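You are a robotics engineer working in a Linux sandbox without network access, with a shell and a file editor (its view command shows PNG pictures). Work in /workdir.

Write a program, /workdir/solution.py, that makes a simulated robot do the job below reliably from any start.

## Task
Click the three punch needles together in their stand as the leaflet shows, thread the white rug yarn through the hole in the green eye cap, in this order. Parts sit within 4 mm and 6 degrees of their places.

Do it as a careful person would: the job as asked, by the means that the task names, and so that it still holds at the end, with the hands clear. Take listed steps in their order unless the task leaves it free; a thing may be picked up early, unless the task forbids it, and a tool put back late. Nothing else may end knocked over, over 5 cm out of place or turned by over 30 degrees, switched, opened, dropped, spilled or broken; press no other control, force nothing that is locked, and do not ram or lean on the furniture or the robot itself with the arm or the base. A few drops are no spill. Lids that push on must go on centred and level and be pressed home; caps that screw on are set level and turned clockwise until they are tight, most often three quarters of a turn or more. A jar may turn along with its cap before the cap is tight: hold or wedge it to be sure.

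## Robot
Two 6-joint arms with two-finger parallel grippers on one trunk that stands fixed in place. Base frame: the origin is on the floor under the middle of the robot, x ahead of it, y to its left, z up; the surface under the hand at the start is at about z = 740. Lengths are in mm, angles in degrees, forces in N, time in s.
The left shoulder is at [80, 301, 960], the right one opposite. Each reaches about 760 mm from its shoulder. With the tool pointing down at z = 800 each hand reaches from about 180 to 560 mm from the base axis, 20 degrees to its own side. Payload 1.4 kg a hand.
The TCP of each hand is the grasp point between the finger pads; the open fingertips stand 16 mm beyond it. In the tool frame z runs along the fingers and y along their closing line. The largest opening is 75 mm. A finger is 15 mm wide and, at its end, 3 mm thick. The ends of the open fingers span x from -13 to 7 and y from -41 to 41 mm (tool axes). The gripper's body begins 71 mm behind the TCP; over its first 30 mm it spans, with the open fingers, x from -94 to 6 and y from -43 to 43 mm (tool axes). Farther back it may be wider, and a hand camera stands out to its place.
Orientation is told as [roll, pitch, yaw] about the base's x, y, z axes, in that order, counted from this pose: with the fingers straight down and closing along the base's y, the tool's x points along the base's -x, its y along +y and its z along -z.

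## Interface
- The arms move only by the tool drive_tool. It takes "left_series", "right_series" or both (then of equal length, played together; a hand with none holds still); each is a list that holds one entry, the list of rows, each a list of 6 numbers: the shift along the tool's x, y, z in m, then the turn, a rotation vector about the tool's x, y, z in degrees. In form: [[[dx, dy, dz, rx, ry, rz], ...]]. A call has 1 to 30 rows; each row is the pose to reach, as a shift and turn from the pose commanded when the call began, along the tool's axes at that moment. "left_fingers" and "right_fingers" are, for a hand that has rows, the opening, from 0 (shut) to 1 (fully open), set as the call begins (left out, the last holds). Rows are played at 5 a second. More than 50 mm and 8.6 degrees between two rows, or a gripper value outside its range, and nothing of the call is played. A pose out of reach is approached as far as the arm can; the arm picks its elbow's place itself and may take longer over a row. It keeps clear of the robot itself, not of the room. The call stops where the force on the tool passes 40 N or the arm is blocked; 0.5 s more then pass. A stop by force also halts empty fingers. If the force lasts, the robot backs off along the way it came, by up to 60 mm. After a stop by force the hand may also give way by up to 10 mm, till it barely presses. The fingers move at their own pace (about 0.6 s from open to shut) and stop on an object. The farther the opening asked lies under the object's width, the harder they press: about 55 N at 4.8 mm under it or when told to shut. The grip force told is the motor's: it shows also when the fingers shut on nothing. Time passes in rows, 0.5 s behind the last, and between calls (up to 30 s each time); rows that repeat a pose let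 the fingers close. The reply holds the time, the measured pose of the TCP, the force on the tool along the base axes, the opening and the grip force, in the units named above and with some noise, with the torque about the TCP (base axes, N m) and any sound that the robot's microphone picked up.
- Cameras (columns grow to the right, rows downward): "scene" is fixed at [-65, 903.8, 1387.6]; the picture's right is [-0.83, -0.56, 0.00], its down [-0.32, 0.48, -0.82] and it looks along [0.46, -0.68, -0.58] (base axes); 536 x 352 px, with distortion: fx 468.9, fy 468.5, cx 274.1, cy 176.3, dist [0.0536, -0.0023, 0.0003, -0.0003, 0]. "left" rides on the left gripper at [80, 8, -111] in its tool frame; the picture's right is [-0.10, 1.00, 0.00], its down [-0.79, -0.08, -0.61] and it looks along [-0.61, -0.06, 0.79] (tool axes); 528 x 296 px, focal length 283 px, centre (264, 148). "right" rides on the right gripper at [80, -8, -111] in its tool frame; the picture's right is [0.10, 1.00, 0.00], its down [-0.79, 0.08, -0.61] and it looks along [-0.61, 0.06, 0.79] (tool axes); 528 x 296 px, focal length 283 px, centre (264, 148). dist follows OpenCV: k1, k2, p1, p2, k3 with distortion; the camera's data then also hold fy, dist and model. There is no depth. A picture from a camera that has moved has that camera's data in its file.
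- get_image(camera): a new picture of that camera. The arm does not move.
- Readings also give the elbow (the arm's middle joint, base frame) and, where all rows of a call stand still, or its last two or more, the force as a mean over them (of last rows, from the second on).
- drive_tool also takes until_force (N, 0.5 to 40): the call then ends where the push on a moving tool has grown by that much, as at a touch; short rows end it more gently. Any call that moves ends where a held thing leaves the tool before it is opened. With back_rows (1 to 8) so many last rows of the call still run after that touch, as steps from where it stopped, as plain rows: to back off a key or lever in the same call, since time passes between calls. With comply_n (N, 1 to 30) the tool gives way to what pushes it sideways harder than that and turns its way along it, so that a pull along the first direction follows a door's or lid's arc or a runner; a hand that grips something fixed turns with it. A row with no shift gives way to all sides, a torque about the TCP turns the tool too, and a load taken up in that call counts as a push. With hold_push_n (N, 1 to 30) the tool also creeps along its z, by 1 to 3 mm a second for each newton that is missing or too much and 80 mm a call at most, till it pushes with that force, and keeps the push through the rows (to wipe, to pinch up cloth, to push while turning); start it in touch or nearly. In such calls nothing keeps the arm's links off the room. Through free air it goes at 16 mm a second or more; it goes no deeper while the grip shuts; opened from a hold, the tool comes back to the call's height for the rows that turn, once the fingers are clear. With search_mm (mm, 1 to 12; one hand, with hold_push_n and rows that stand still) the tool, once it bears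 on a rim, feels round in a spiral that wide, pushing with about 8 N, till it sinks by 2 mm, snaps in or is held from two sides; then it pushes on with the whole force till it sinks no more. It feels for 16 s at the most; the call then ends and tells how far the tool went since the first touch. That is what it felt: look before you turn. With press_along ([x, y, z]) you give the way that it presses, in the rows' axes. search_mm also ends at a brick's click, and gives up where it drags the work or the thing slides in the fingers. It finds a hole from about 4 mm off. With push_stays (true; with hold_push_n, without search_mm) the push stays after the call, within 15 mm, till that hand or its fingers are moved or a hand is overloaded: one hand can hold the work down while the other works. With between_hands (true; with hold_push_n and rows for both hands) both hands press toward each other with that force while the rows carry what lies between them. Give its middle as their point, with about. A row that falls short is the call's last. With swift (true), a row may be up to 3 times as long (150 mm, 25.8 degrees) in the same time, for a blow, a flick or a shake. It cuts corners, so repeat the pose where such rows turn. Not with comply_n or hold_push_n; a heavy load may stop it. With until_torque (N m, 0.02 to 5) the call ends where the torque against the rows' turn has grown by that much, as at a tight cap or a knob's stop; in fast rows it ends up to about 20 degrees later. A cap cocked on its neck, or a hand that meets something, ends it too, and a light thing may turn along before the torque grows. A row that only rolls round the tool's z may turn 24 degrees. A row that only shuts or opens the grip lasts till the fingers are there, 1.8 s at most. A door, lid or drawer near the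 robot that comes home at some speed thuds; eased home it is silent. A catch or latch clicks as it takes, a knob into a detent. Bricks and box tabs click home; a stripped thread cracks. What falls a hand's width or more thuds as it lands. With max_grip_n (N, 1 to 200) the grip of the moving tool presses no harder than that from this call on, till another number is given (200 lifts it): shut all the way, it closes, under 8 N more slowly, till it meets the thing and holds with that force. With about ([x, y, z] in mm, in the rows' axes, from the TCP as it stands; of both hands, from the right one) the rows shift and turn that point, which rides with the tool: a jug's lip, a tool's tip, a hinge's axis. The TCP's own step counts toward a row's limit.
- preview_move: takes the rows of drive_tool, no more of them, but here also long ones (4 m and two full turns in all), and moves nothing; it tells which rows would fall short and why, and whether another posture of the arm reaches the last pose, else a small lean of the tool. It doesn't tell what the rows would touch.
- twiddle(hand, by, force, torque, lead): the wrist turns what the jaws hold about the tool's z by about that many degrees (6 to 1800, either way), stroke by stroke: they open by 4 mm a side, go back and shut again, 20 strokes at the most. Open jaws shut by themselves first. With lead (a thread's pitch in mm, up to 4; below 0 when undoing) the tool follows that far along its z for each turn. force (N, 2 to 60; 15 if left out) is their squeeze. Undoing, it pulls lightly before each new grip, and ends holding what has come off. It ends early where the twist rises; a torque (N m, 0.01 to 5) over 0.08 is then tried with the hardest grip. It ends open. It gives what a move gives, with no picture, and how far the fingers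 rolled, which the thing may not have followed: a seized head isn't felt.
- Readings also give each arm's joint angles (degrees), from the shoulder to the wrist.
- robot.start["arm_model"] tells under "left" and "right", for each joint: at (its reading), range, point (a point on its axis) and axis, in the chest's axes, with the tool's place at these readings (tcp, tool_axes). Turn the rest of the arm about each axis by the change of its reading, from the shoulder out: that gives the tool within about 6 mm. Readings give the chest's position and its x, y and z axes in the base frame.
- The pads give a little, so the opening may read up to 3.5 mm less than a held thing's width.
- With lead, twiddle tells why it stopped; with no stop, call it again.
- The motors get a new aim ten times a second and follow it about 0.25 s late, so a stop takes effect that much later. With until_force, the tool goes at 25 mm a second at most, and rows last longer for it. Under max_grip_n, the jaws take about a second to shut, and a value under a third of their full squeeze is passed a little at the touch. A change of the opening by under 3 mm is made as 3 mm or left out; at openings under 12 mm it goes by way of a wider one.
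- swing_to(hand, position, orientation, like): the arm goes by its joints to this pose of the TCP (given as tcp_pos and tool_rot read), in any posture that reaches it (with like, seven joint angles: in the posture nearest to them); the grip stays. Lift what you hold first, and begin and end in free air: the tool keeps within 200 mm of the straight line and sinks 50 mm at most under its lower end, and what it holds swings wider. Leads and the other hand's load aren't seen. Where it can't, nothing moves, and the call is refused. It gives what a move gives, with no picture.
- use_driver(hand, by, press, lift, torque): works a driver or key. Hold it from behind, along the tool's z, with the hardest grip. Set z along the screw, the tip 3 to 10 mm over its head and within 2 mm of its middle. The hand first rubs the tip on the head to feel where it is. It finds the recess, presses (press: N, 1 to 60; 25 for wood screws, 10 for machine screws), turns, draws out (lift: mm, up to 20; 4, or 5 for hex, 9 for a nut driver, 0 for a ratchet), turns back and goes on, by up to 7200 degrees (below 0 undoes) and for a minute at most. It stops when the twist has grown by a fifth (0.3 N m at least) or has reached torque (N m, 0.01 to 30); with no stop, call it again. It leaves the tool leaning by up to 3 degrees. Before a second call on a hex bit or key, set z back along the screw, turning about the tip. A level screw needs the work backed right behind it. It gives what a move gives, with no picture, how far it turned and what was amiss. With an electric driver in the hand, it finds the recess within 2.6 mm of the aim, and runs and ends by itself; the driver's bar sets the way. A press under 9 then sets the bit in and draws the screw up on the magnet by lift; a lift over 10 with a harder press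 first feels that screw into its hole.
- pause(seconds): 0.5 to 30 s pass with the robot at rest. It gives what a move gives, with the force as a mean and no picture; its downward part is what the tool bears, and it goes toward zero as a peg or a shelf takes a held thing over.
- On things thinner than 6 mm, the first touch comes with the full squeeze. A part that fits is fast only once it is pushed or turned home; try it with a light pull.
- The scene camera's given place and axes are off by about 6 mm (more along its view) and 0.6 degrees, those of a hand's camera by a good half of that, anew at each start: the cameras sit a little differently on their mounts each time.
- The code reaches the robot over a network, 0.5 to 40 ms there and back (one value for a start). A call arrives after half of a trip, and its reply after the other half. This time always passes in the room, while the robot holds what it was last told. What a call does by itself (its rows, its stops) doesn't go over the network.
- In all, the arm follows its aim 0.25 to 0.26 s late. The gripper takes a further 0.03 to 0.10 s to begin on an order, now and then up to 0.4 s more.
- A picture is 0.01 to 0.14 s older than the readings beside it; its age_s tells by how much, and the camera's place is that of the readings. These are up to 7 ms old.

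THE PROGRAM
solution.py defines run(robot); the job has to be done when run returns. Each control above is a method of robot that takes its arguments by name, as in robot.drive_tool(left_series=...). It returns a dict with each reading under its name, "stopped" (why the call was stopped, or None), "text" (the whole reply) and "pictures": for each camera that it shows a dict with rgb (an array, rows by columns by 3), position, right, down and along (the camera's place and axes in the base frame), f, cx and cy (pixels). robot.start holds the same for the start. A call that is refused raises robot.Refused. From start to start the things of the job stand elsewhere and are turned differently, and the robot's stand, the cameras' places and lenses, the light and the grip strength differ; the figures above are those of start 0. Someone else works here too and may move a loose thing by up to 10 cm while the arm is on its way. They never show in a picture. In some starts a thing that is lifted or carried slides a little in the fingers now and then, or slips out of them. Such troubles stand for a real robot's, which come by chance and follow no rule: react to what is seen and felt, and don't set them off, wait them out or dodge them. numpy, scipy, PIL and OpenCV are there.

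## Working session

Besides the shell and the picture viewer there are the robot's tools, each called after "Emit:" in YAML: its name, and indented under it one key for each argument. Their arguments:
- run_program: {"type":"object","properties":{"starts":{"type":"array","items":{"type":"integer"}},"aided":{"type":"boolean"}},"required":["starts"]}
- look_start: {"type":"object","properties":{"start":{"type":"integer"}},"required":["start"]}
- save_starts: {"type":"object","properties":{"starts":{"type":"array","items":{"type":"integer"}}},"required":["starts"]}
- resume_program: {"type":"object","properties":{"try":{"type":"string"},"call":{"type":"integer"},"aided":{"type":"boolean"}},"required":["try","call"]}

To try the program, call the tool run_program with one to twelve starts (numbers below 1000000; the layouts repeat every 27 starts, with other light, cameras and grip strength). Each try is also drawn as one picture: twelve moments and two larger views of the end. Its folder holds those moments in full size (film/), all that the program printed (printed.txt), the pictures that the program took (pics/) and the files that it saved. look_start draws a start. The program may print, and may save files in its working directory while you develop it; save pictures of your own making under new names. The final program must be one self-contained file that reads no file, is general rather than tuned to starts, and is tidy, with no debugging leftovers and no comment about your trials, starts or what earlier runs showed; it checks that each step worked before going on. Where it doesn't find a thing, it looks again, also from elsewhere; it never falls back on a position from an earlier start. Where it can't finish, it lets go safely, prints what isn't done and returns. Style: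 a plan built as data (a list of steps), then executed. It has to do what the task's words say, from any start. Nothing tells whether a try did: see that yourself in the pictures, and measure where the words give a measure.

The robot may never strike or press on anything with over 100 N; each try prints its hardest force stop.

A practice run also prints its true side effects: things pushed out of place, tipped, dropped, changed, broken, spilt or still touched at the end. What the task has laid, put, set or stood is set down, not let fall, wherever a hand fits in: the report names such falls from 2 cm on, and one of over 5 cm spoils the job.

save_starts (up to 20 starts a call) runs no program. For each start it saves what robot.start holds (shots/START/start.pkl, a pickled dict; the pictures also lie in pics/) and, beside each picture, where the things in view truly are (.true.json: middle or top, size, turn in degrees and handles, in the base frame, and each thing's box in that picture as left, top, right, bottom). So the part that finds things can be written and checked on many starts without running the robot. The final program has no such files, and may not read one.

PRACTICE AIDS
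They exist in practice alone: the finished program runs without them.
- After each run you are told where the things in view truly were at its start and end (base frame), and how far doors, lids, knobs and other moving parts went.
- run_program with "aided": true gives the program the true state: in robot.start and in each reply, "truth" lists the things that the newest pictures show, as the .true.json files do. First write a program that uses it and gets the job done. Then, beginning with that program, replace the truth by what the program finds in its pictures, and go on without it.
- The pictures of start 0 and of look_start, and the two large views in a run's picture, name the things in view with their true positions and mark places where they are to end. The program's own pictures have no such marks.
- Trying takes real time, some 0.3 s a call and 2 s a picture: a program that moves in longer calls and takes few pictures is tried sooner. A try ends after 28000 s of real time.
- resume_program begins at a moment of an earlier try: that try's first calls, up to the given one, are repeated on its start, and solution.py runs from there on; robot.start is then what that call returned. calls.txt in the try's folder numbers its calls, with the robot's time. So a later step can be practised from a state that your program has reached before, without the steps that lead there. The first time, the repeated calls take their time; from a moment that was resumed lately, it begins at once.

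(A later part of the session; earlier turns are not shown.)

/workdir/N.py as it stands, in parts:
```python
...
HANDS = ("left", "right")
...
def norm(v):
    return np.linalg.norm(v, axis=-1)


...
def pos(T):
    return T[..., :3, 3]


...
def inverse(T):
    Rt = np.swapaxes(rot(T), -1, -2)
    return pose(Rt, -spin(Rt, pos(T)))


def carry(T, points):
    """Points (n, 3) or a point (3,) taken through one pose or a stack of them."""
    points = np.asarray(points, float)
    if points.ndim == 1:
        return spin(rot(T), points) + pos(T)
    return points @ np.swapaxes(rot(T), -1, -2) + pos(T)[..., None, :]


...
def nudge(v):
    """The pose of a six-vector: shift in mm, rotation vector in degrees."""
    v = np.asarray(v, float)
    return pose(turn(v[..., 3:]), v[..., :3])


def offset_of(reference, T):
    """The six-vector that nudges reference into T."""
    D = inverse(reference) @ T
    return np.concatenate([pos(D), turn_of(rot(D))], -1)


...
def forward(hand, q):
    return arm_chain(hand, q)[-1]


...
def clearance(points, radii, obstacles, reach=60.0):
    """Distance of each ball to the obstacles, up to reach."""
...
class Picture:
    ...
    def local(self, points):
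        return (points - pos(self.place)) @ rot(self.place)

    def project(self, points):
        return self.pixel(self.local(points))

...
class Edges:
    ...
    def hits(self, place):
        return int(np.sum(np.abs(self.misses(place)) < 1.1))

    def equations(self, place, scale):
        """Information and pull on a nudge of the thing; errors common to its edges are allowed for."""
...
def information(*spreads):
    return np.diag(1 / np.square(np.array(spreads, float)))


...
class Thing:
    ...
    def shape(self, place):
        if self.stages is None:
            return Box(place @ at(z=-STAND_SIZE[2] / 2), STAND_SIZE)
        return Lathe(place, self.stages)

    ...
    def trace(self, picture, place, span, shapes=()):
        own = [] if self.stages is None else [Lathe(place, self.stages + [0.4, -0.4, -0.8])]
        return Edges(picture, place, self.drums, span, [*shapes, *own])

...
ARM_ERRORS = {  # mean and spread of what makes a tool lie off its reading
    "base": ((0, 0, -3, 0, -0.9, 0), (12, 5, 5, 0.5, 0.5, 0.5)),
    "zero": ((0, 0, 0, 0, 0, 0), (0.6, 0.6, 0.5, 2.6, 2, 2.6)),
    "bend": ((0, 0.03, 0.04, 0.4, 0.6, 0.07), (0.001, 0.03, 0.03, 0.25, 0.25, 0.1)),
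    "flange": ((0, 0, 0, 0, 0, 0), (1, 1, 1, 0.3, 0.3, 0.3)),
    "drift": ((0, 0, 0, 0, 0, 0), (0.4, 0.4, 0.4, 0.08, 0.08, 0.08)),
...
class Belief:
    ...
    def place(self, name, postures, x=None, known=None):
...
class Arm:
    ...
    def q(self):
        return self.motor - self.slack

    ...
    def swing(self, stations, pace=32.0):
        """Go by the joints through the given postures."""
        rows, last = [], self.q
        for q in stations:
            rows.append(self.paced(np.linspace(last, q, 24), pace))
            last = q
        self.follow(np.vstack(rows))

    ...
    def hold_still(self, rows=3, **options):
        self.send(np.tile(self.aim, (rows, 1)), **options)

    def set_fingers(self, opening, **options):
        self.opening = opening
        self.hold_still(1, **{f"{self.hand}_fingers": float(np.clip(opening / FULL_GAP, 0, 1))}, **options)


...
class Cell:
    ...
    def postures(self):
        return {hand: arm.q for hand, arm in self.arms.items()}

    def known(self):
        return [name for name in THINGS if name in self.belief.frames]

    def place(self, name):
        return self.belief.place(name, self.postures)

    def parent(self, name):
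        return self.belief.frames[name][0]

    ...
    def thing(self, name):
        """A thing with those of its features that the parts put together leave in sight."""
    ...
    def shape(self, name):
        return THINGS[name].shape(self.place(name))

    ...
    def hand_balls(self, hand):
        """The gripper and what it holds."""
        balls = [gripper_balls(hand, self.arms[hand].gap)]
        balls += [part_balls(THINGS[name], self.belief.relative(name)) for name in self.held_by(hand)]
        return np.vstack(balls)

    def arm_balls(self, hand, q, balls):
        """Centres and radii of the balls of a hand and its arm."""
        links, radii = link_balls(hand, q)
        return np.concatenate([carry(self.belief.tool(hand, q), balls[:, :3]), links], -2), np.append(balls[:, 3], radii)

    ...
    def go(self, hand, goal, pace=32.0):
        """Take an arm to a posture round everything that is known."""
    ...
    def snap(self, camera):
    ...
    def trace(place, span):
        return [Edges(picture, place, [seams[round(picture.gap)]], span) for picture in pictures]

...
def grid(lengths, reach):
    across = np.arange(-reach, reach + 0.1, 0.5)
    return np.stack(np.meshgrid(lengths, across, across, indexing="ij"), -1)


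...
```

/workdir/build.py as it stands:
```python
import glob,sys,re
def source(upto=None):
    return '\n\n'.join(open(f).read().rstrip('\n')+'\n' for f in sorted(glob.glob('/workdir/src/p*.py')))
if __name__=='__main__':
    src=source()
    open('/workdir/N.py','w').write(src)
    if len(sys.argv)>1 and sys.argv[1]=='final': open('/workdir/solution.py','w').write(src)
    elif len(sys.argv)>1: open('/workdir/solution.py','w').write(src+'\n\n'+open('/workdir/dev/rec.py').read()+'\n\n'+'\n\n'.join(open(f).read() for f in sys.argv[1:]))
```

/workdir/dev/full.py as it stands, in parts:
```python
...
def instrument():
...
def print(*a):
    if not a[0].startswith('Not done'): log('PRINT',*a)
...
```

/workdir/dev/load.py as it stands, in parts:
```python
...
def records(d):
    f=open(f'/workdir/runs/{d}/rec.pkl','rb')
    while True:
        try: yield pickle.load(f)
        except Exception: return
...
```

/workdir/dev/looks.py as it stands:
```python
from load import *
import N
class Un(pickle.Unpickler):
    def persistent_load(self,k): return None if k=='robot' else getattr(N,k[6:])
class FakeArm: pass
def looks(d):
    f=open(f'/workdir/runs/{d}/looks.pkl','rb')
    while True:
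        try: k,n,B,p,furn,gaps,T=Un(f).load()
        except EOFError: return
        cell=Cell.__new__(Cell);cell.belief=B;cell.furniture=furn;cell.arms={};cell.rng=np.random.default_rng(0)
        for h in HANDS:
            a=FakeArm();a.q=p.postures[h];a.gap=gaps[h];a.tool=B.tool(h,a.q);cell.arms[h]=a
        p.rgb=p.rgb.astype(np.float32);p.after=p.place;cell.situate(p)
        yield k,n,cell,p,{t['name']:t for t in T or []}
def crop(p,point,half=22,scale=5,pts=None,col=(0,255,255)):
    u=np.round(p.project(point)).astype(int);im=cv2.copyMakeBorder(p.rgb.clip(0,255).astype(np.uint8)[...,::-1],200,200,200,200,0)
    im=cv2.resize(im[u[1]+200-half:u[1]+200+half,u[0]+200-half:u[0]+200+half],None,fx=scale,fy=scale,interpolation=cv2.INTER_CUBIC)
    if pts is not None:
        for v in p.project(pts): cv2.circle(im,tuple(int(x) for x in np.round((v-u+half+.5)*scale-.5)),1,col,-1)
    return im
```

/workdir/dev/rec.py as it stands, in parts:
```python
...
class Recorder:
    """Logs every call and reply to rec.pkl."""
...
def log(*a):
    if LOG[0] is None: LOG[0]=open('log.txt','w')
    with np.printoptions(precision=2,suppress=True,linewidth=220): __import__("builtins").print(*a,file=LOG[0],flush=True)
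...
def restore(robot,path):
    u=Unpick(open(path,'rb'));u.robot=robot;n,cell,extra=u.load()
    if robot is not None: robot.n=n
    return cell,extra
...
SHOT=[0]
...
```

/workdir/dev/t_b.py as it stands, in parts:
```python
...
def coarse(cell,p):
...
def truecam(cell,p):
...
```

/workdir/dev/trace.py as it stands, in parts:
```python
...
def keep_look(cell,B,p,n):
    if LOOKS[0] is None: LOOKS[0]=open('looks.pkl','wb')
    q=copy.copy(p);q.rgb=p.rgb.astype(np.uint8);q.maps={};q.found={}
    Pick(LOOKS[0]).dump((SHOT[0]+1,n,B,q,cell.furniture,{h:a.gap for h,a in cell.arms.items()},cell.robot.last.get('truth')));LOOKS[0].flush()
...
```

```bash
cd /workdir/dev && export OMP_NUM_THREADS=1 OPENBLAS_NUM_THREADS=1 && cat > t_a.py <<'E'
from ck import *
d=sys.argv[1];ks=[int(x) for x in sys.argv[2:]]
R=[r for r in records(d)]
gi=[i for i,r in enumerate(R) if r[0]=='get_image']
for k,n,cell,p,T in looks(d):
    if k in ks:
        h=p.camera;q=p.postures[h]
        i=gi[k-1];j=max(x for x in range(i) if R[x][0]=='drive_tool');r=R[j][2]
        print(k,q.round(1),r[h+'_joint angles'],r[h+'_tcp_pos'],pos(forward(h,q)).round(1),offset_of(forward(h,q)@cell.belief.mounts[h],p.told).round(1),R[i][2].keys() if k==ks[0] else '')
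        if k in(152,):print(r['text']);print(R[i][2]['text']);print(R[i+1][2]['text'])
E
python3 t_a.py 031_start18 150 151 152 153 154 155 156 157 162 163 164
```

```text
150 [ 21.1  61.3  54.   48.6  90.7 -65.8] [21.3, 61.5, 0.0, 53.7, 48.7, 90.8, -65.9] [586.1, 140.3, 800.7] [586.4 141.9 801. ] [ 2.8 -0.3  6.5 -0.  -0.4  0.2] dict_keys(['stopped', 'text', 'taken', 'truth', 'pictures'])
151 [  33.4   72.5   40.8   62.9  125.9 -105.6] [33.6, 72.6, 0.0, 40.7, 62.9, 126.0, -105.6] [586.8, 108.6, 815.1] [587.5 110.1 815.4] [ 4.  -0.6  5.  -0.  -0.4  0.2] 
152 [11.9 71.1 35.2 61.4 80.1 66.3] [11.7, 71.2, 0.0, 35.2, 61.4, 80.0, 66.4] [588.0, 120.6, 804.3] [587.8 118.6 804.9] [ 2.6 -0.9  5.9 -0.1  0.  -0.2] 
time: 948.6
left_tcp_pos: [588.0, 120.6, 804.3]
left_tool_rot: [-15.2, 4.1, 53.1]
left_ft_force: [-4.0, -0.7, 0.6]
left_ft_torque: [0.04, -0.05, -0.01]
left_finger_gap: 27.0
left_grasp_force: 0.1
left_joint angles: [11.7, 71.2, 0.0, 35.2, 61.4, 80.0, 66.4]
left_elbow: [323.9, 245.1, 1045.0]
right_tcp_pos: [187.9, -483.8, 995.2]
right_tool_rot: [-0.1, -10.0, -55.6]
right_ft_force: [1.3, -0.3, 0.5]
right_ft_torque: [-0.07, 0.04, 0.03]
right_finger_gap: 74.9
right_grasp_force: 0.1
right_joint angles: [-55.1, -10.0, 0.0, 109.4, 70.7, 90.2, 0.5]
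right_elbow: [44.8, -279.0, 1219.9]
left joints allow a turn about the tool's z of: [10.0, -50.0]
chest position: [0.0, -0.1, 960.0]
chest axes: [[1.0, 0.0, 0.0], [0.0, 1.0, 0.0], [0.0, 0.0, 1.0]]
taken
time: 950.3
left_tcp_pos: [589.4, 119.9, 821.1]
left_tool_rot: [-15.2, 4.3, 53.1]
left_ft_force: [6.0, -1.8, -0.2]
left_ft_torque: [0.02, 0.0, 0.06]
left_finger_gap: 27.0
left_grasp_force: 0.0
left_joint angles: [11.7, 72.3, 0.0, 29.1, 66.4, 79.8, 66.4]
left_elbow: [326.1, 244.9, 1040.0]
right_tcp_pos: [187.9, -483.8, 995.2]
right_tool_rot: [-0.1, -10.0, -55.7]
right_ft_force: [0.6, -0.6, 0.5]
right_ft_torque: [-0.06, 0.01, 0.03]
right_finger_gap: 74.9
right_grasp_force: 0.0
right_joint angles: [-55.1, -10.0, 0.0, 109.4, 70.7, 90.2, 0.5]
right_elbow: [44.8, -279.0, 1219.9]
left joints allow a turn about the tool's z of: [10.0, -50.0]
chest position: [0.0, -0.1, 960.0]
chest axes: [[1.0, 0.0, 0.0], [0.0, 1.0, 0.0], [0.0, 0.0, 1.0]]
153 [12.7 73.3 30.7 61.6 86.7 51.1] [12.8, 73.0, 0.0, 31.1, 61.2, 86.6, 51.1] [594.2, 132.9, 798.0] [594.4 134.7 797.2] [ 1.  -3.3  4.3 -0.1 -0.3  0.1] 
154 [ 19.1  65.   47.9  55.2  84.6 -67.1] [18.9, 64.8, 0.0, 48.4, 54.9, 84.4, -67.2] [580.0, 147.1, 789.7] [580.  145.5 790. ] [ 2.2 -3.7  4.3 -0.2 -0.2 -0.1] 
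155 [11.7 73.1 31.1 63.1 78.9 65.9] [11.5, 73.0, 0.0, 31.4, 62.9, 78.7, 66.0] [592.1, 118.2, 807.0] [592.  117.2 807.6] [ 2.  -1.8  5.3 -0.1 -0.2 -0.1] 
156 [ 4.8 68.6 49.3 46.3 64.2 51.3] [4.5, 68.6, 0.0, 49.3, 46.3, 64.0, 51.1] [590.8, 154.0, 786.4] [590.3 151.6 786.8] [ 3.1 -0.8  5.4 -0.2 -0.2 -0.1] 
157 [  6.2  73.7  36.8  66.6  71.6 101.7] [6.3, 73.8, 0.0, 36.7, 66.6, 71.6, 101.7] [590.0, 147.3, 786.2] [590.7 148.1 786.8] [ 2.6 -3.8  5.  -0.2 -0.2  0.2] 
162 [ 22.7  55.7  68.3  38.3  95.5 -97.3] [22.9, 55.6, 0.0, 68.6, 38.1, 95.5, -97.2] [590.8, 140.1, 798.3] [591.8 141.4 799. ] [ 2.4 -0.9  6.2 -0.1 -0.3  0.1] 
163 [ 31.6  60.2  68.4  30.2 123.6 -53.1] [31.7, 60.0, 0.0, 68.9, 29.8, 123.6, -53.0] [568.2, 128.3, 795.2] [569.4 129.3 795.7] [ 1.2 -0.7  5.4 -0.2 -0.2  0.1] 
164 [11.9 72.6 33.7 62.1 80.3 67.4] [11.6, 72.6, 0.0, 33.8, 62.2, 80.2, 67.4] [588.1, 122.2, 797.5] [587.8 119.8 798.2] [ 2.5 -0.8  5.9 -0.1 -0.  -0.2] 
```

```bash
cd /workdir/dev && export OMP_NUM_THREADS=1 OPENBLAS_NUM_THREADS=1 && cat ../src/p8_a_furniture.py; cat >> ck.py <<'E'
def draw_boxes(cell,p,names=None,scale=1.5):
    im=cv2.resize(p.rgb.clip(0,255).astype(np.uint8)[...,::-1],None,fx=scale,fy=scale,interpolation=cv2.INTER_CUBIC)
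    C=np.array(list(itertools.product((-.5,.5),repeat=3)))
    for n,shapes in cell.furniture.items():
        if names and n not in names: continue
        for b in shapes:
            if not isinstance(b,Box): continue
            for a,c in itertools.combinations(C,2):
                if np.abs(a-c).sum()==1:
                    P=carry(b.place,np.linspace(a,c,80)*b.size);P=P[p.local(P)[:,2]>20]
                    for u in p.project(P): cv2.circle(im,tuple(int(x) for x in np.round(np.clip((u+.5)*scale-.5,-9999,9999))),1,{'leaflet':(255,0,0),'skein':(0,0,255),'point block':(0,160,0),'handle rest':(255,0,255)}.get(n,(0,255,255)),-1)
    return im
E
python3 - <<'E'
from ck import *
ims=[]
for k,n,cell,p,T in looks('031_start18'):
    if k in(118,152,157,164):
        ims.append(draw_boxes(cell,p))
        h=p.camera;print([round(clearance(*cell.arm_balls(h,p.postures[h],cell.hand_balls(h)),[s],200).min()) for s in cell.furniture['leaflet']])
plot.grid(ims,2,'/workdir/v/m.png')
E
```

```text
# ---------------------------------------------------------------- the furniture, seen in plan

PLAN_STEP, PLAN_CORNER = 2.5, np.array([180.0, -520.0])
PLAN = np.stack(np.meshgrid(np.arange(PLAN_CORNER[0], 960, PLAN_STEP), np.arange(PLAN_CORNER[1], 760, PLAN_STEP)), -1)
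REST_SIZE, PEG_TOP, PEG_SPACING = np.array([160.0, 60.0, 10.0]), 21.0, 50.0
LEAFLET_WIDTH, LEAFLET_LENGTH, LEAFLET_LEAN = 420.0, 328.0, 36.0


def plan_points(height):
    return np.concatenate([PLAN, np.full(PLAN.shape[:2] + (1,), height)], -1)


def in_plan(picture, image, height, shapes=()):
    """An image of a picture laid onto a level, and how much each cell of it counts."""
    points = plan_points(height)
    coarse = points[1::3, 1::3]
    seen = picture.shows(coarse, 3)
    seen[seen] = ~hidden_by(shapes, pos(picture.place), coarse[seen])
    way = pos(picture.place) - coarse
    weight = cv2.erode(seen.astype(np.float32), np.ones((3, 3))) * np.clip(350 * way[..., 2] / norm(way) ** 2, 0, 1) ** 3
    return lookup(image, picture.project(points)), cv2.resize(weight.astype(np.float32), PLAN.shape[1::-1])


def paleness(picture):
    """From 0 for wood to 1 for what is white or grey."""
    rgb = cv2.GaussianBlur(picture.rgb, (0, 0), 1.0)
    warmth = (rgb[..., 0] - rgb[..., 2]) / (rgb.max(-1) + 25)
    wood = np.percentile(warmth[rgb.max(-1) > 90], 80)
    return np.clip(2.2 - 3 * warmth / max(wood, 0.25), 0, 1) * np.clip(rgb.max(-1) / 30 - 2, 0, 1)


def pale_plan(pictures, height):
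    """From -1 where some picture shows wood to 1 where all show something pale; 0 where none shows anything."""
    total = weights = 0
    for picture in pictures:
        pale, weight = in_plan(picture, paleness(picture), height)
        weight = weight * (2.5 - 1.5 * pale)
        total, weights = total + weight * (2 * pale - 1), weights + weight
    return total / (weights + 0.02)


def edge_plan(pictures, height, shapes):
    """Where the pictures agree on edges at a level, by their doubled angle, and on dark dots."""
    total = weights = 0
    for picture in pictures:
        shade, weight = in_plan(picture, np.log(picture.rgb[..., 1] + 15), height, shapes)
        gx, gy = (cv2.Sobel(shade, cv2.CV_32F, k, 1 - k, scale=1 / 4) for k in (1, 0))
        power = gx**2 + gy**2 + 0.15**2
        dots = np.clip(cv2.morphologyEx(shade, cv2.MORPH_BLACKHAT, np.ones((5, 5))), 0, 1)
        total = total + weight[..., None] * np.dstack([(gx**2 - gy**2) / power, 2 * gx * gy / power, dots])
        weights = weights + weight[..., None]
    return cv2.GaussianBlur(total / (weights + 0.15), (0, 0), 0.7)


def polish(score, start, sizes, rng):
    """Climb from start to better values by random steps; score rates many values at once."""
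    best = np.array(start, float)
    for scale in (1, 0.7, 0.5, 0.3, 0.2):
        trials = best + rng.normal(size=(40, len(best))) * sizes * scale * (np.arange(40) > 0)[:, None]
        scores = score(trials)
        best = trials[scores.argmax()]
    return best, scores.max()


def match_plan(maps, points, weights, yaws, rng, allowed=True):
    """The level pose at which a pattern of points, with weights(yaw) for each map, fits best, and its score."""
    reach = int(norm(points).max() / PLAN_STEP) + 2
    best = (-math.inf,)
    for yaw in yaws:
        kernel = np.zeros((2 * reach + 1, 2 * reach + 1, maps.shape[2]), np.float32)
        columns, rows = np.round(points @ about(2, yaw)[:2, :2].T / PLAN_STEP).astype(int).T + reach
        np.add.at(kernel, (rows, columns), weights(yaw))
        fit = sum(cv2.filter2D(maps[..., k], -1, kernel[..., k], borderType=cv2.BORDER_CONSTANT)
                  for k in range(maps.shape[2])) * allowed
        best = max(best, (fit.max(), *PLAN.reshape(-1, 2)[fit.argmax()], yaw))

    def score(trials):
        spots = points @ np.swapaxes(about(2, trials[:, 2])[:, :2, :2], 1, 2) + trials[:, None, :2]
        values = lookup(maps, (spots - PLAN_CORNER) / PLAN_STEP).reshape(len(trials), len(points), -1)
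        return np.sum(values * weights(best[3]), (1, 2))

    (x, y, yaw), fit = polish(score, best[1:], [2, 2, 1.5], rng)
    return pose(about(2, yaw), [x, y, TABLE]), fit


def spot_leaflet(pictures, rng):
    """The middle of the leaflet's foot, with x pointing behind it: pale inside its corners, wood outside."""
    across, back = (grid.ravel() for grid in np.meshgrid(np.arange(-235.0, 236, 5), np.arange(-27.5, 30, 5)))
    inside = (back > 0) & (np.abs(across) < LEAFLET_WIDTH / 2)
    weight = np.where(inside, 1, -1) * np.where(np.abs(np.abs(across) - LEAFLET_WIDTH / 2) < 26, 3, 1) / (8 + np.abs(back))
    return match_plan(pale_plan(pictures, TABLE)[..., None], np.column_stack([back, across]),
                      lambda yaw: weight[:, None] / np.abs(weight).sum(), range(-60, 61, 3), rng, PLAN[..., 0] > 450)


def leaflet_shapes(foot):
    sheet = foot @ pose(about(1, LEAFLET_LEAN), np.zeros(3))
    return [Box(sheet @ at(15, 0, LEAFLET_LENGTH / 2), np.array([36, LEAFLET_WIDTH + 16, LEAFLET_LENGTH + 12])),
            Box(foot @ at(205, 0, 0), np.array([400, LEAFLET_WIDTH + 16, 40]))]


def beyond_shapes(y):
    """Other people's things stand farther left than those of the job: low at first, then higher."""
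    return [Box(at(650, y + gap + 200, TABLE), np.array([600, 400, 2 * height])) for gap, height in ((62, 56), (110, 110))]


def spot_board(pictures, size, dotted, shapes, rng):
    """A wooden board by the edges of its top and the row of dots on it."""
    sides = [(np.linspace(-length / 2, length / 2, int(length / 3)), side * width / 2, k)
             for k, (length, width) in enumerate((size[:2], size[1::-1])) for side in (-1, 1)]
    rim = np.array([((a, b), (b, a))[k] + (90 * (1 - k),) for run, b, k in sides for a in run])
    dots = np.array([(x, 0) for x in (-PEG_SPACING, 0, PEG_SPACING)])

    def weights(yaw):
        edges = heading(2 * (rim[:, 2] + yaw)) * (1 + (rim[:, 2:] == 0))
        return np.vstack([edges / np.sum(norm(edges)), np.tile([0, 0, dotted / 3], (3, 1))])

    allowed = np.min([shape.distance(plan_points(TABLE + 5)) for shape in shapes], 0) > 15
    maps = edge_plan(pictures, TABLE + size[2], shapes)
    return match_plan(maps, np.vstack([rim[:, :2], dots]), weights, range(0, 180, 3), rng, allowed)


def spot_skein(pictures, shapes):
    """A box round the thickest pale patch that stands on the table."""
    pale = np.minimum(pale_plan(pictures, TABLE + 35), pale_plan(pictures, TABLE + 50)) > 0
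    pale &= np.min([shape.distance(plan_points(TABLE + 35)) for shape in shapes], 0) > 12
    count, labels, stats, _ = cv2.connectedComponentsWithStats(cv2.morphologyEx(pale.astype(np.uint8), cv2.MORPH_OPEN, np.ones((9, 9))))
    floor = pale_plan(pictures, TABLE)
    best, score = None, 0
    for k in range(1, count):
        if 3000 < stats[k, 4] * PLAN_STEP**2 < 25000:
            grown = [cv2.dilate((labels == k).astype(np.uint8), np.ones((n, n))) > 0 for n in (13, 25)]
            wood = np.mean(floor[grown[1] & ~grown[0]] < -0.3)
            if wood > max(score, 0.35):
                best, score = k, wood
    if best is None:
        return None
    (x, y), (length, width), yaw = cv2.minAreaRect(PLAN[labels == best].astype(np.float32))
    return Box(pose(about(2, yaw), [x, y, TABLE + 36]), np.array([length + 12, width + 12, 76]))


def spot_furniture(cell, pictures):
    """Find what the arms must keep off; what is not made out stays out of the list."""
    furniture, solid = {}, [STAND.shape(cell.place("stand"))]
    foot, fit = spot_leaflet(pictures, cell.rng)
    furniture["leaflet"] = leaflet_shapes(foot)
    solid += furniture["leaflet"]
    skein = spot_skein(pictures, solid)
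    if skein:
        furniture["skein"] = [skein]
        solid.append(skein)
    place, fit2 = spot_board(pictures, BLOCK_SIZE, 1.0, solid, cell.rng)
    furniture["point block"] = [Box(place @ at(z=BLOCK_SIZE[2] / 2), BLOCK_SIZE + [2, 2, 0])]
    solid += furniture["point block"]
    place, fit3 = spot_board(pictures, REST_SIZE, 0.0, solid, cell.rng)
    furniture["handle rest"] = [Box(place @ at(z=REST_SIZE[2] / 2), REST_SIZE + [2, 2, 0])]
    furniture["handle rest"] += [Rod(carry(place, [x, 0, 0]), carry(place, [x, 0, PEG_TOP - 5]), 6)
                                 for x in (-PEG_SPACING, 0, PEG_SPACING)]
    cell.fits = fit, fit2, fit3
    return furniture
[200, 200]
[95, 91]
[89, 91]
[91, 88]
```

View /workdir/v/m.png

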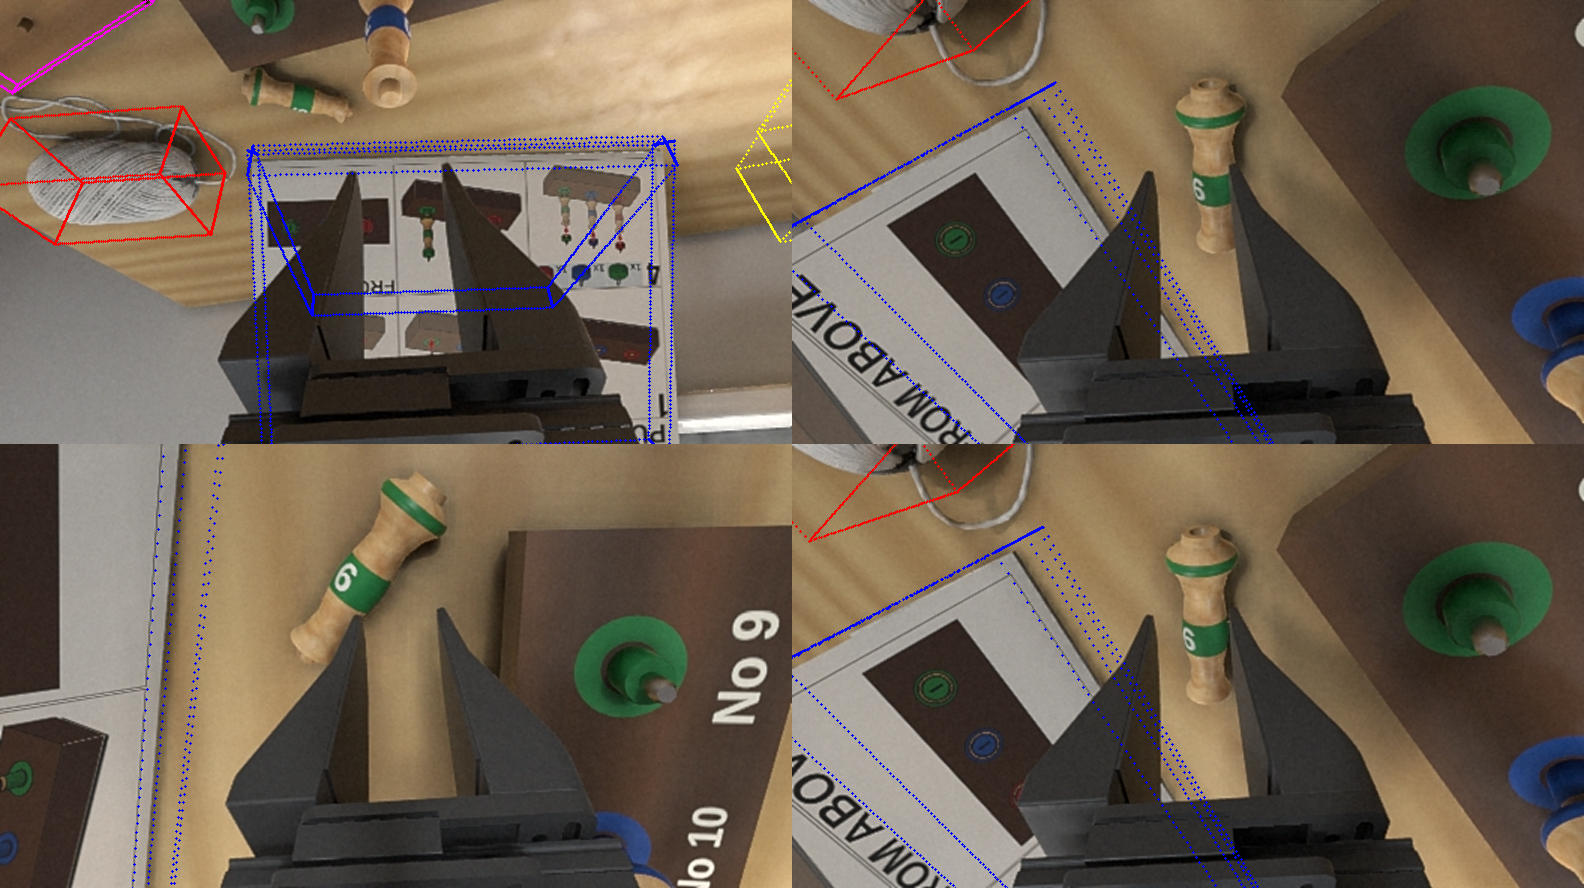

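```bash
cd /workdir && sed -n 570,582p runs/031_start18/calls.txt | cut -c1-150; grep -n "checkpoint 05[67]" runs/031_start18/log.txt; cat > dev/x_play.py <<'E'
def run(robot):
    robot=Recorder(robot);instrument();cell,_=restore(robot,'/workdir/runs/031_start18/ck_0570.pkl');FOCUS[0]='green handle'
    B=copy.deepcopy(cell.belief);arm=cell.arms['left']
    def shoot(tag):
        cell.belief.mean[:]=B.mean;cell.belief.cov[:]=B.cov
        p=cell.snap('left');keep_look(cell,copy.deepcopy(cell.belief),p,tag);SHOT[0]+=1;log(SHOT[0],tag,arm.q.round(1),arm.force)
    SHOT[0]=100
    Q=np.array([11.9,71.1,35.2,61.4,80.1,66.3])
    arm.set_fingers(27)
    cell.go('left',np.array([33.4,72.5,40.8,62.9,125.9,-105.6]));shoot('151')
    cell.go('left',Q);shoot('first');shoot('again');arm.hold_still(10);shoot('later')
    for j in range(6):
        for s in (1,-1):
            d=np.eye(6)[j]*s*[4,3,4,6,8,15][j]
            arm.swing([Q+d]);arm.swing([Q]);shoot(f'j{j+1} from {s}')
    for r in (50,30,0,-30,-60,90,110):
        arm.swing([np.append(Q[:5],r)]);shoot(f'roll{r}')
    arm.swing([Q])
    for k in (1,2,3):
        arm.swing([Q+k*np.array([0,-3.2,6.5,-3.3,0,0])]);shoot(f'fold{k}')
E
python3 build.py dev/trace.py dev/full.py dev/x_play.py
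```

```text
570 928.4 s drive_tool
571 932.2 s drive_tool
572 932.2 s get_image
573 936.9 s drive_tool
574 936.9 s get_image
575 939.1 s drive_tool
576 945.7 s drive_tool
577 948.6 s drive_tool
578 948.7 s get_image
579 950.3 s drive_tool
580 955.7 s drive_tool
581 961.2 s drive_tool
582 961.2 s get_image
348:checkpoint 0570 call 570
```

Emit:
resume_program:
  try: "031_start18"
  call: 570
  aided: true

```text
start 18: the program ran to its end; ended at 1008 s after 66 calls; force stops 0; side effects: none; picture: runs/032_start18/film.png
truly, at the start (base frame, mm): needle stand middle [496.0, 230.0, 763.0], turned -90.0 degrees; red needle point middle [487.0, 520.0, 748.0], turned -148.0 degrees; blue needle point middle [420.0, 160.0, 748.0], turned -84.0 degrees; green needle point middle [311.0, 526.0, 748.0], turned 117.0 degrees; red needle handle middle [380.0, 212.0, 753.0], turned -79.0 degrees; red eye cap middle [592.0, 484.0, 753.0], turned 109.0 degrees; blue needle handle middle [405.0, 5.0, 753.0], turned -62.0 degrees; blue eye cap middle [261.0, 232.0, 753.0], turned -23.0 degrees; green needle handle middle [600.0, 129.0, 753.0], turned 140.0 degrees; green eye cap middle [358.0, 295.0, 753.0], turned 3.0 degrees; white rug yarn middle [583.0, -57.0, 744.0]; handle rest middle [488.0, -17.0, 750.0], turned -78.0 degrees; point block middle [531.0, 455.0, 760.0], turned -90.0 degrees; rug wool skein middle [629.0, -71.0, 777.0], turned -104.0 degrees
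truly, at the end (base frame, mm): needle stand middle [492.0, 214.0, 763.0], turned -90.0 degrees; red needle point middle [500.0, 289.0, 784.0], turned -168.0 degrees; blue needle point middle [500.0, 214.0, 782.0], turned 75.0 degrees; green needle point middle [500.0, 139.0, 781.0], turned 48.0 degrees; red needle handle middle [500.0, 289.0, 845.0], turned 82.0 degrees; red eye cap middle [592.0, 484.0, 753.0], turned 109.0 degrees; blue needle handle middle [500.0, 214.0, 845.0], turned 127.0 degrees; blue eye cap middle [261.0, 232.0, 753.0], turned -23.0 degrees; green needle handle middle [600.0, 129.0, 753.0], turned 140.0 degrees; green eye cap middle [358.0, 295.0, 753.0], turned 3.0 degrees; white rug yarn middle [583.0, -57.0, 744.0]; handle rest middle [488.0, -17.0, 750.0], turned -78.0 degrees; rug wool skein middle [629.0, -71.0, 777.0], turned -104.0 degrees; needle leaflet middle [815.0, 221.0, 873.0], turned -105.0 degrees; point block middle [531.0, 455.0, 760.0], turned -90.0 degrees
```

```bash
cd /workdir/dev && export OMP_NUM_THREADS=1 OPENBLAS_NUM_THREADS=1 && python3 - <<'E'
from t_b import *
for k,n,cell,p,T in looks('032_start18'):
    r=truecam(cell,p)
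    print(k,n,p.postures[p.camera].round(1),*(r or []),T.get('needle stand',{}).get('centre'))
E
```

```text
101 151 [  33.5   71.8   40.2   63.3  125.9 -105.9] [ 4.5 -1.5] 150 166 [-2.47  2.07  0.57] [-0.17 -0.09  0.07] [496.0, 230.0, 763.0]
102 first [12.1 70.9 35.6 61.1 80.4 65.9] [-7.5  3. ] 117 105 [-5.7   1.57 -0.38] [-0.22 -0.04  0.11] [496.0, 230.0, 763.0]
103 again [12.1 70.9 35.6 61.1 80.4 65.9] [-7.5  3. ] 117 105 [-5.69  1.6  -0.45] [-0.2  -0.03  0.13] [496.0, 230.0, 763.0]
104 later [12.1 71.1 35.5 61.1 80.4 66. ] [-7.5  3. ] 120 103 [-5.59  1.53  0.38] [-0.12 -0.14  0.09] [496.0, 230.0, 763.0]
105 j1 from 1 [11.9 70.  37.7 60.7 80.1 66.3] [-7.5  1.5] 131 116 [-4.76  1.66  0.18] [-0.15 -0.01  0.06] [496.0, 230.0, 763.0]
106 j1 from -1 [12.1 69.4 37.9 60.2 80.  66.1] [-6.  3.] 119 111 [-4.94  0.72  0.31] [-0.18  0.1   0.03] [496.0, 230.0, 763.0]
107 j2 from 1 [12.  73.2 31.9 62.9 80.3 66.1] [-10.5   4.5] 123 92 [-7.77  2.21 -0.01] [-0.18  0.24  0.13] [496.0, 230.0, 763.0]
108 j2 from -1 [12.  70.7 32.  62.6 80.2 66.3] [-9.  3.] 113 99 [-6.49  2.03 -0.37] [-0.12 -0.18  0.05] [496.0, 230.0, 763.0]
109 j3 from 1 [11.9 72.6 31.2 63.5 80.3 66.5] [-9.   4.5] 119 97 [-6.65  1.53 -0.43] [-0.07 -0.22  0.06] [496.0, 230.0, 763.0]
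110 j3 from -1 [11.9 70.5 37.  61.4 80.2 66.3] [-9.  3.] 136 122 [-6.23  2.01 -0.39] [-0.16 -0.07  0.03] [496.0, 230.0, 763.0]
111 j4 from 1 [11.9 71.3 35.7 62.  80.1 66.5] [-7.5  4.5] 139 118 [-6.66  0.94  0.24] [-0.19  0.05  0.09] [496.0, 230.0, 763.0]
112 j4 from -1 [12.  71.5 34.4 62.3 80.4 66.3] [-9.   4.5] 127 112 [-6.61  1.43 -1.37] [-0.14  0.33  0.18] [496.0, 230.0, 763.0]
113 j5 from 1 [11.8 70.4 37.8 60.2 80.3 66.1] [-6.   1.5] 134 117 [-4.98  1.46  0.81] [-0.2  -0.17  0.01] [496.0, 230.0, 763.0]
114 j5 from -1 [12.  68.2 40.4 57.4 80.4 66.5] [-27.  18.] 141 105 [-16.47   3.56 -11.6 ] [0.38 2.2  0.09] [496.0, 230.0, 763.0]
115 j6 from 1 [12.  70.7 35.4 61.5 80.2 66.6] [-9.  3.] 127 112 [-6.02  2.26  0.15] [-0.22 -0.05  0.11] [496.0, 230.0, 763.0]
116 j6 from -1 [12.  71.5 34.3 61.7 80.1 66.4] [-9.  3.] 118 103 [-6.49  2.36  0.39] [-0.29 -0.2   0.1 ] [496.0, 230.0, 763.0]
117 roll50 [11.9 71.5 34.5 61.8 80.1 50.2] [-6.   4.5] 108 94 [-6.56  1.8   0.51] [-0.39 -0.06  0.04] [496.0, 230.0, 763.0]
118 roll30 [11.9 70.9 35.9 61.  80.  29.9] [-3.  6.] 99 98 [-5.82  1.81  0.29] [-0.45  0.06  0.04] [496.0, 230.0, 763.0]
119 roll0 [11.9 72.6 32.9 62.9 80.4  0.1] [1.5 7.5] 61 99 [-5.22  2.1  -0.19] [ 0.56  1.42 -0.5 ] [496.0, 230.0, 763.0]
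120 roll-30 [ 12.1  70.5  37.6  62.2  79.8 -27.9] [496.0, 230.0, 763.0]
121 roll-60 [ 11.8  72.8  32.2  61.9  80.1 -61.6] [22.5  3. ] 56 58 [-8.89  2.14 -1.08] [-0.29 -0.31  0.15] [497.0, 230.0, 763.0]
122 roll90 [11.9 71.8 35.8 61.2 80.9 89.5] [-9.  0.] 63 117 [-4.62  0.81 -0.45] [0.43 1.02 0.56] [492.0, 214.0, 763.0]
123 roll110 [ 12.   71.   37.2  60.9  80.2 109.9] [-7.5 -1.5] 57 85 [-4.64 -0.13 -3.79] [ 2.19 -0.29 -0.13] [492.0, 214.0, 763.0]
124 fold1 [11.9 68.3 43.3 57.7 80.4 66.1] [-4.5  1.5] 64 137 [-1.33  0.1  -1.57] [1.94 1.54 0.26] [492.0, 214.0, 763.0]
125 fold2 [11.9 65.6 46.6 55.3 80.2 66.3] [-1.5  0. ] 66 138 [ 0.52 -0.2  -1.67] [1.44 0.9  0.41] [492.0, 214.0, 763.0]
126 fold3 [11.9 61.9 53.7 52.3 80.2 66.4] [-1.5 -1.5] 62 160 [ 1.5   0.26 -0.77] [1.21 0.82 0.32] [492.0, 214.0, 763.0]
```

```bash
cd /workdir/dev && export OMP_NUM_THREADS=1 OPENBLAS_NUM_THREADS=1 && cat > t_c.py <<'E'
from t_b import *
def truecam2(cell,p):
    s,sc,cnt=coarse(cell,p)
    if cnt<30 or sc<0.15*cnt: return None
    c0=p.place.copy();p.place=c0@nudge([0,0,0,np.degrees(s[1]/283),-np.degrees(s[0]/283),0])
    names=[n for n in cell.known() if cell.parent(n) not in HANDS and norm(p.local(pos(cell.place(n))))<450]
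    for span in (6,4,3,2,2):
        H=information(8,8,8,3,3,3);g=np.zeros(6);hits=0;looked=0
        for n in names:
            T=cell.place(n);th=cell.thing(n)
            if not th.drums: continue
            e=th.trace(p,T,span,[cell.shape(o) for o in cell.known() if o!=n])
            if len(e.points)<8: continue
            h,gg=e.equations(T,max(span/2,1.2));hits+=e.hits(T);looked+=e.looked
            K=np.linalg.inv(np.eye(6)+h@np.diag(np.square([.5,.5,.3,.7,.7,.7] if n!='stand' else [.2,.2,.2,.1,.1,.1])));h,gg=K@h,K@gg
            R0=inverse(p.place)@T;J=np.array([offset_of(R0,inverse(p.place@nudge(v))@T) for v in 1e-3*np.eye(6)]).T/1e-3
            H=H+J.T@h@J;g+=J.T@gg
        p.place=p.place@nudge(np.linalg.solve(H,g))
    if hits<0.5*looked or hits<30: return None
    return p.place.copy(),(H+H.T)/2-information(8,8,8,3,3,3)
if __name__=='__main__':
  for d in sys.argv[1:]:
    out=[]
    for k,n,cell,p,T in looks(d):
        if not cell.known() or (d.startswith('032') and (k>=119 or k==114)): continue
        r=truecam2(cell,p)
        if r: out.append((k,p.camera,p.postures[p.camera],*r,cell.belief.mounts[p.camera]))
    pickle.dump((out,cell.belief),open(f'/workdir/v/tc_{d}.pkl','wb'));print(d,len(out))
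    for h in HANDS: print(h,*[cell.belief.mean[cell.belief.slots[h,e]] for e in ARM_ERRORS])
E
python3 t_c.py 031_start18 032_start18 031_start0
```

```text
031_start18 120
left [-2.35 -0.84 -0.67 -0.04 -0.89  0.01] [-0.08 -0.11 -0.11 -4.65 -1.04 -0.65] [0.   0.06 0.02 0.54 1.07 0.08] [ 0.54  0.13 -0.04 -0.04  0.26 -0.  ] [-0.01 -0.02 -0.01  0.    0.    0.  ]
right [ 9.79 -1.56 -3.91 -0.08 -0.64  0.05] [ 0.08 -0.36 -0.16 -1.92  0.54  0.65] [0.   0.06 0.03 0.4  0.54 0.07] [ 0.42 -0.58 -2.22 -0.22  0.15  0.06] [-0. -0. -0. -0. -0. -0.]
032_start18 17
left [-1.44 -0.99 -1.6  -0.02 -0.8   0.02] [-0.08 -0.56  0.18 -4.65 -1.06 -0.67] [0.   0.07 0.01 0.48 1.06 0.08] [ 0.51  0.21 -0.28 -0.02  0.27 -0.01] [-0.09  0.27 -0.02  0.    0.02 -0.01]
right [ 9.45 -1.3  -3.87 -0.09 -0.64  0.03] [ 0.06 -0.38 -0.15 -1.93  0.53  0.66] [0.   0.06 0.03 0.42 0.56 0.07] [ 0.39 -0.58 -2.11 -0.21  0.14  0.06] [-0. -0. -0. -0. -0. -0.]
031_start0 132
left [ 3.01  5.6  -4.31  0.2  -1.2   0.21] [-0.29 -0.11  0.56  2.29 -0.45  1.19] [0.   0.06 0.03 0.57 0.92 0.07] [ 1.    0.65 -0.72 -0.04  0.18 -0.05] [ 0. -0. -0. -0. -0. -0.]
right [ 2.58  4.12 -6.45 -0.15 -1.17  0.19] [0.27 0.04 0.19 2.13 0.08 0.35] [0.   0.04 0.02 0.26 0.52 0.07] [ 0.1   0.34 -0.47 -0.15  0.19 -0.02] [-0.  0. -0.  0.  0.  0.]
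```

```bash
cd /workdir/dev && export OMP_NUM_THREADS=1 OPENBLAS_NUM_THREADS=1 && python3 - <<'E'
from ck import *
t0=0
for i,(n,kw,r) in enumerate(records('032_start18')):
    if n=='drive_tool' and i<45:
        rows=kw.get('left_series',[[]])[0]
        print(i,len(rows),f"dt {r['time']-t0:.1f} exp {len(rows)*.2+.5:.1f}",r['left_joint angles'],r['left_tcp_pos'],r['left_ft_force'],[l for l in r['text'].split('\n') if ':' not in l or 'row' in l][:2]);t0=r['time']
    elif n=='get_image' and i<45: print('   img')
E
```

```text
1 1 dt 929.6 exp 0.7 [-2.1, 35.5, 0.0, 66.1, 67.0, 77.9, -41.0] [500.9, 309.3, 940.8] [-3.2, -1.0, -1.9] []
2 24 dt 5.4 exp 5.3 [33.7, 71.5, 0.0, 40.8, 62.8, 125.9, -106.0] [588.8, 106.2, 823.3] [-3.6, 3.0, 1.4] []
   img
4 30 dt 6.6 exp 6.5 [13.4, 66.4, 0.0, 33.3, 62.6, 81.2, 17.7] [581.7, 135.8, 846.0] [-2.6, 1.0, -0.1] []
5 11 dt 2.8 exp 2.7 [11.8, 70.8, 0.0, 36.0, 60.8, 80.3, 66.0] [587.5, 120.3, 803.9] [-3.1, 0.2, 0.7] []
   img
   img
8 10 dt 2.6 exp 2.5 [11.8, 70.8, 0.0, 36.0, 60.8, 80.2, 66.0] [587.6, 120.5, 803.8] [-1.6, 0.4, 1.3] []
   img
10 4 dt 1.4 exp 1.3 [16.3, 71.7, 0.0, 34.6, 62.6, 80.1, 66.4] [568.4, 80.2, 801.6] [2.4, 0.9, 1.0] []
11 4 dt 1.3 exp 1.3 [11.6, 69.9, 0.0, 37.9, 60.6, 80.0, 66.1] [583.4, 122.5, 803.0] [1.7, -0.3, -0.9] []
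   img
13 4 dt 1.4 exp 1.3 [7.9, 71.9, 0.0, 33.0, 63.3, 80.0, 66.5] [598.4, 155.9, 807.5] [-5.5, 0.3, -0.3] []
14 4 dt 1.4 exp 1.3 [12.2, 69.4, 0.0, 38.0, 60.1, 79.9, 65.9] [584.4, 116.5, 808.1] [-2.2, 0.1, -0.7] []
   img
16 4 dt 1.4 exp 1.3 [11.8, 73.8, 0.0, 35.3, 61.2, 80.5, 66.4] [580.9, 122.3, 779.3] [1.9, -0.5, 0.5] []
17 4 dt 1.3 exp 1.3 [11.8, 73.0, 0.0, 32.2, 62.8, 80.2, 65.9] [589.6, 120.3, 801.3] [5.9, -1.4, -2.1] []
   img
19 4 dt 1.4 exp 1.3 [11.8, 66.5, 0.0, 38.9, 59.9, 80.1, 66.6] [590.1, 119.1, 830.4] [-2.7, 0.6, -1.8] []
20 4 dt 1.3 exp 1.3 [11.8, 70.8, 0.0, 31.9, 62.7, 80.1, 66.2] [596.5, 118.0, 823.2] [2.4, -1.4, 1.3] []
   img
22 4 dt 1.4 exp 1.3 [11.7, 71.4, 0.0, 39.8, 60.7, 79.9, 66.0] [569.8, 124.6, 780.7] [-7.4, 1.3, -0.3] []
23 4 dt 1.4 exp 1.3 [12.1, 72.6, 0.0, 31.3, 63.4, 80.4, 66.5] [591.4, 117.2, 809.3] [7.6, -1.6, 0.3] []
   img
25 4 dt 1.3 exp 1.3 [11.7, 70.1, 0.0, 34.4, 59.6, 80.2, 66.1] [600.9, 118.1, 819.3] [-4.2, 0.8, -1.2] []
26 4 dt 1.4 exp 1.3 [11.6, 70.4, 0.0, 37.5, 61.3, 80.2, 66.2] [581.2, 123.1, 800.0] [-12.4, 1.2, 0.6] []
   img
28 4 dt 1.5 exp 1.3 [11.5, 73.0, 0.0, 32.1, 69.1, 80.1, 66.4] [566.0, 127.1, 799.5] [9.5, -2.5, -1.0] []
29 4 dt 1.3 exp 1.3 [12.1, 71.1, 0.0, 36.1, 61.8, 80.0, 66.6] [582.1, 118.2, 800.7] [-0.4, 0.4, -1.0] []
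   img
31 4 dt 1.4 exp 1.3 [11.9, 70.7, 0.0, 34.1, 55.6, 80.0, 66.0] [615.2, 113.2, 819.6] [-5.1, -0.2, -1.2] []
32 4 dt 1.4 exp 1.3 [11.8, 71.5, 0.0, 34.5, 62.3, 80.4, 66.3] [586.3, 121.0, 804.0] [4.4, -1.9, 0.9] []
   img
34 4 dt 1.4 exp 1.3 [11.7, 70.9, 0.0, 34.6, 61.3, 88.3, 66.6] [598.3, 141.8, 801.9] [-0.3, 0.3, -0.5] []
35 4 dt 1.3 exp 1.3 [11.6, 70.2, 0.0, 38.1, 60.1, 80.2, 66.0] [584.3, 123.0, 799.8] [-4.7, 0.7, 0.1] []
   img
37 4 dt 1.4 exp 1.3 [12.0, 74.9, 0.0, 27.9, 66.0, 72.4, 66.4] [582.2, 98.6, 813.2] [1.9, 0.7, 0.8] []
38 4 dt 1.4 exp 1.3 [12.1, 68.1, 0.0, 40.5, 57.4, 80.4, 66.5] [588.6, 117.3, 808.6] [-6.1, 1.7, -2.0] []
   img
40 6 dt 1.7 exp 1.7 [11.8, 72.3, 0.0, 32.1, 62.7, 80.2, 81.4] [602.1, 113.9, 811.7] [0.4, -0.1, 0.5] []
41 6 dt 1.8 exp 1.7 [11.8, 70.6, 0.0, 35.7, 61.3, 80.1, 66.4] [587.9, 120.2, 807.7] [-3.1, -0.5, -0.9] []
   img
43 6 dt 1.8 exp 1.7 [11.7, 72.0, 0.0, 33.3, 62.3, 80.0, 51.1] [581.8, 127.6, 802.6] [-1.3, -0.4, 0.8] []
44 6 dt 1.7 exp 1.7 [11.7, 71.4, 0.0, 34.6, 61.6, 80.0, 66.4] [589.3, 120.2, 805.7] [-0.8, -0.6, 0.5] []
```

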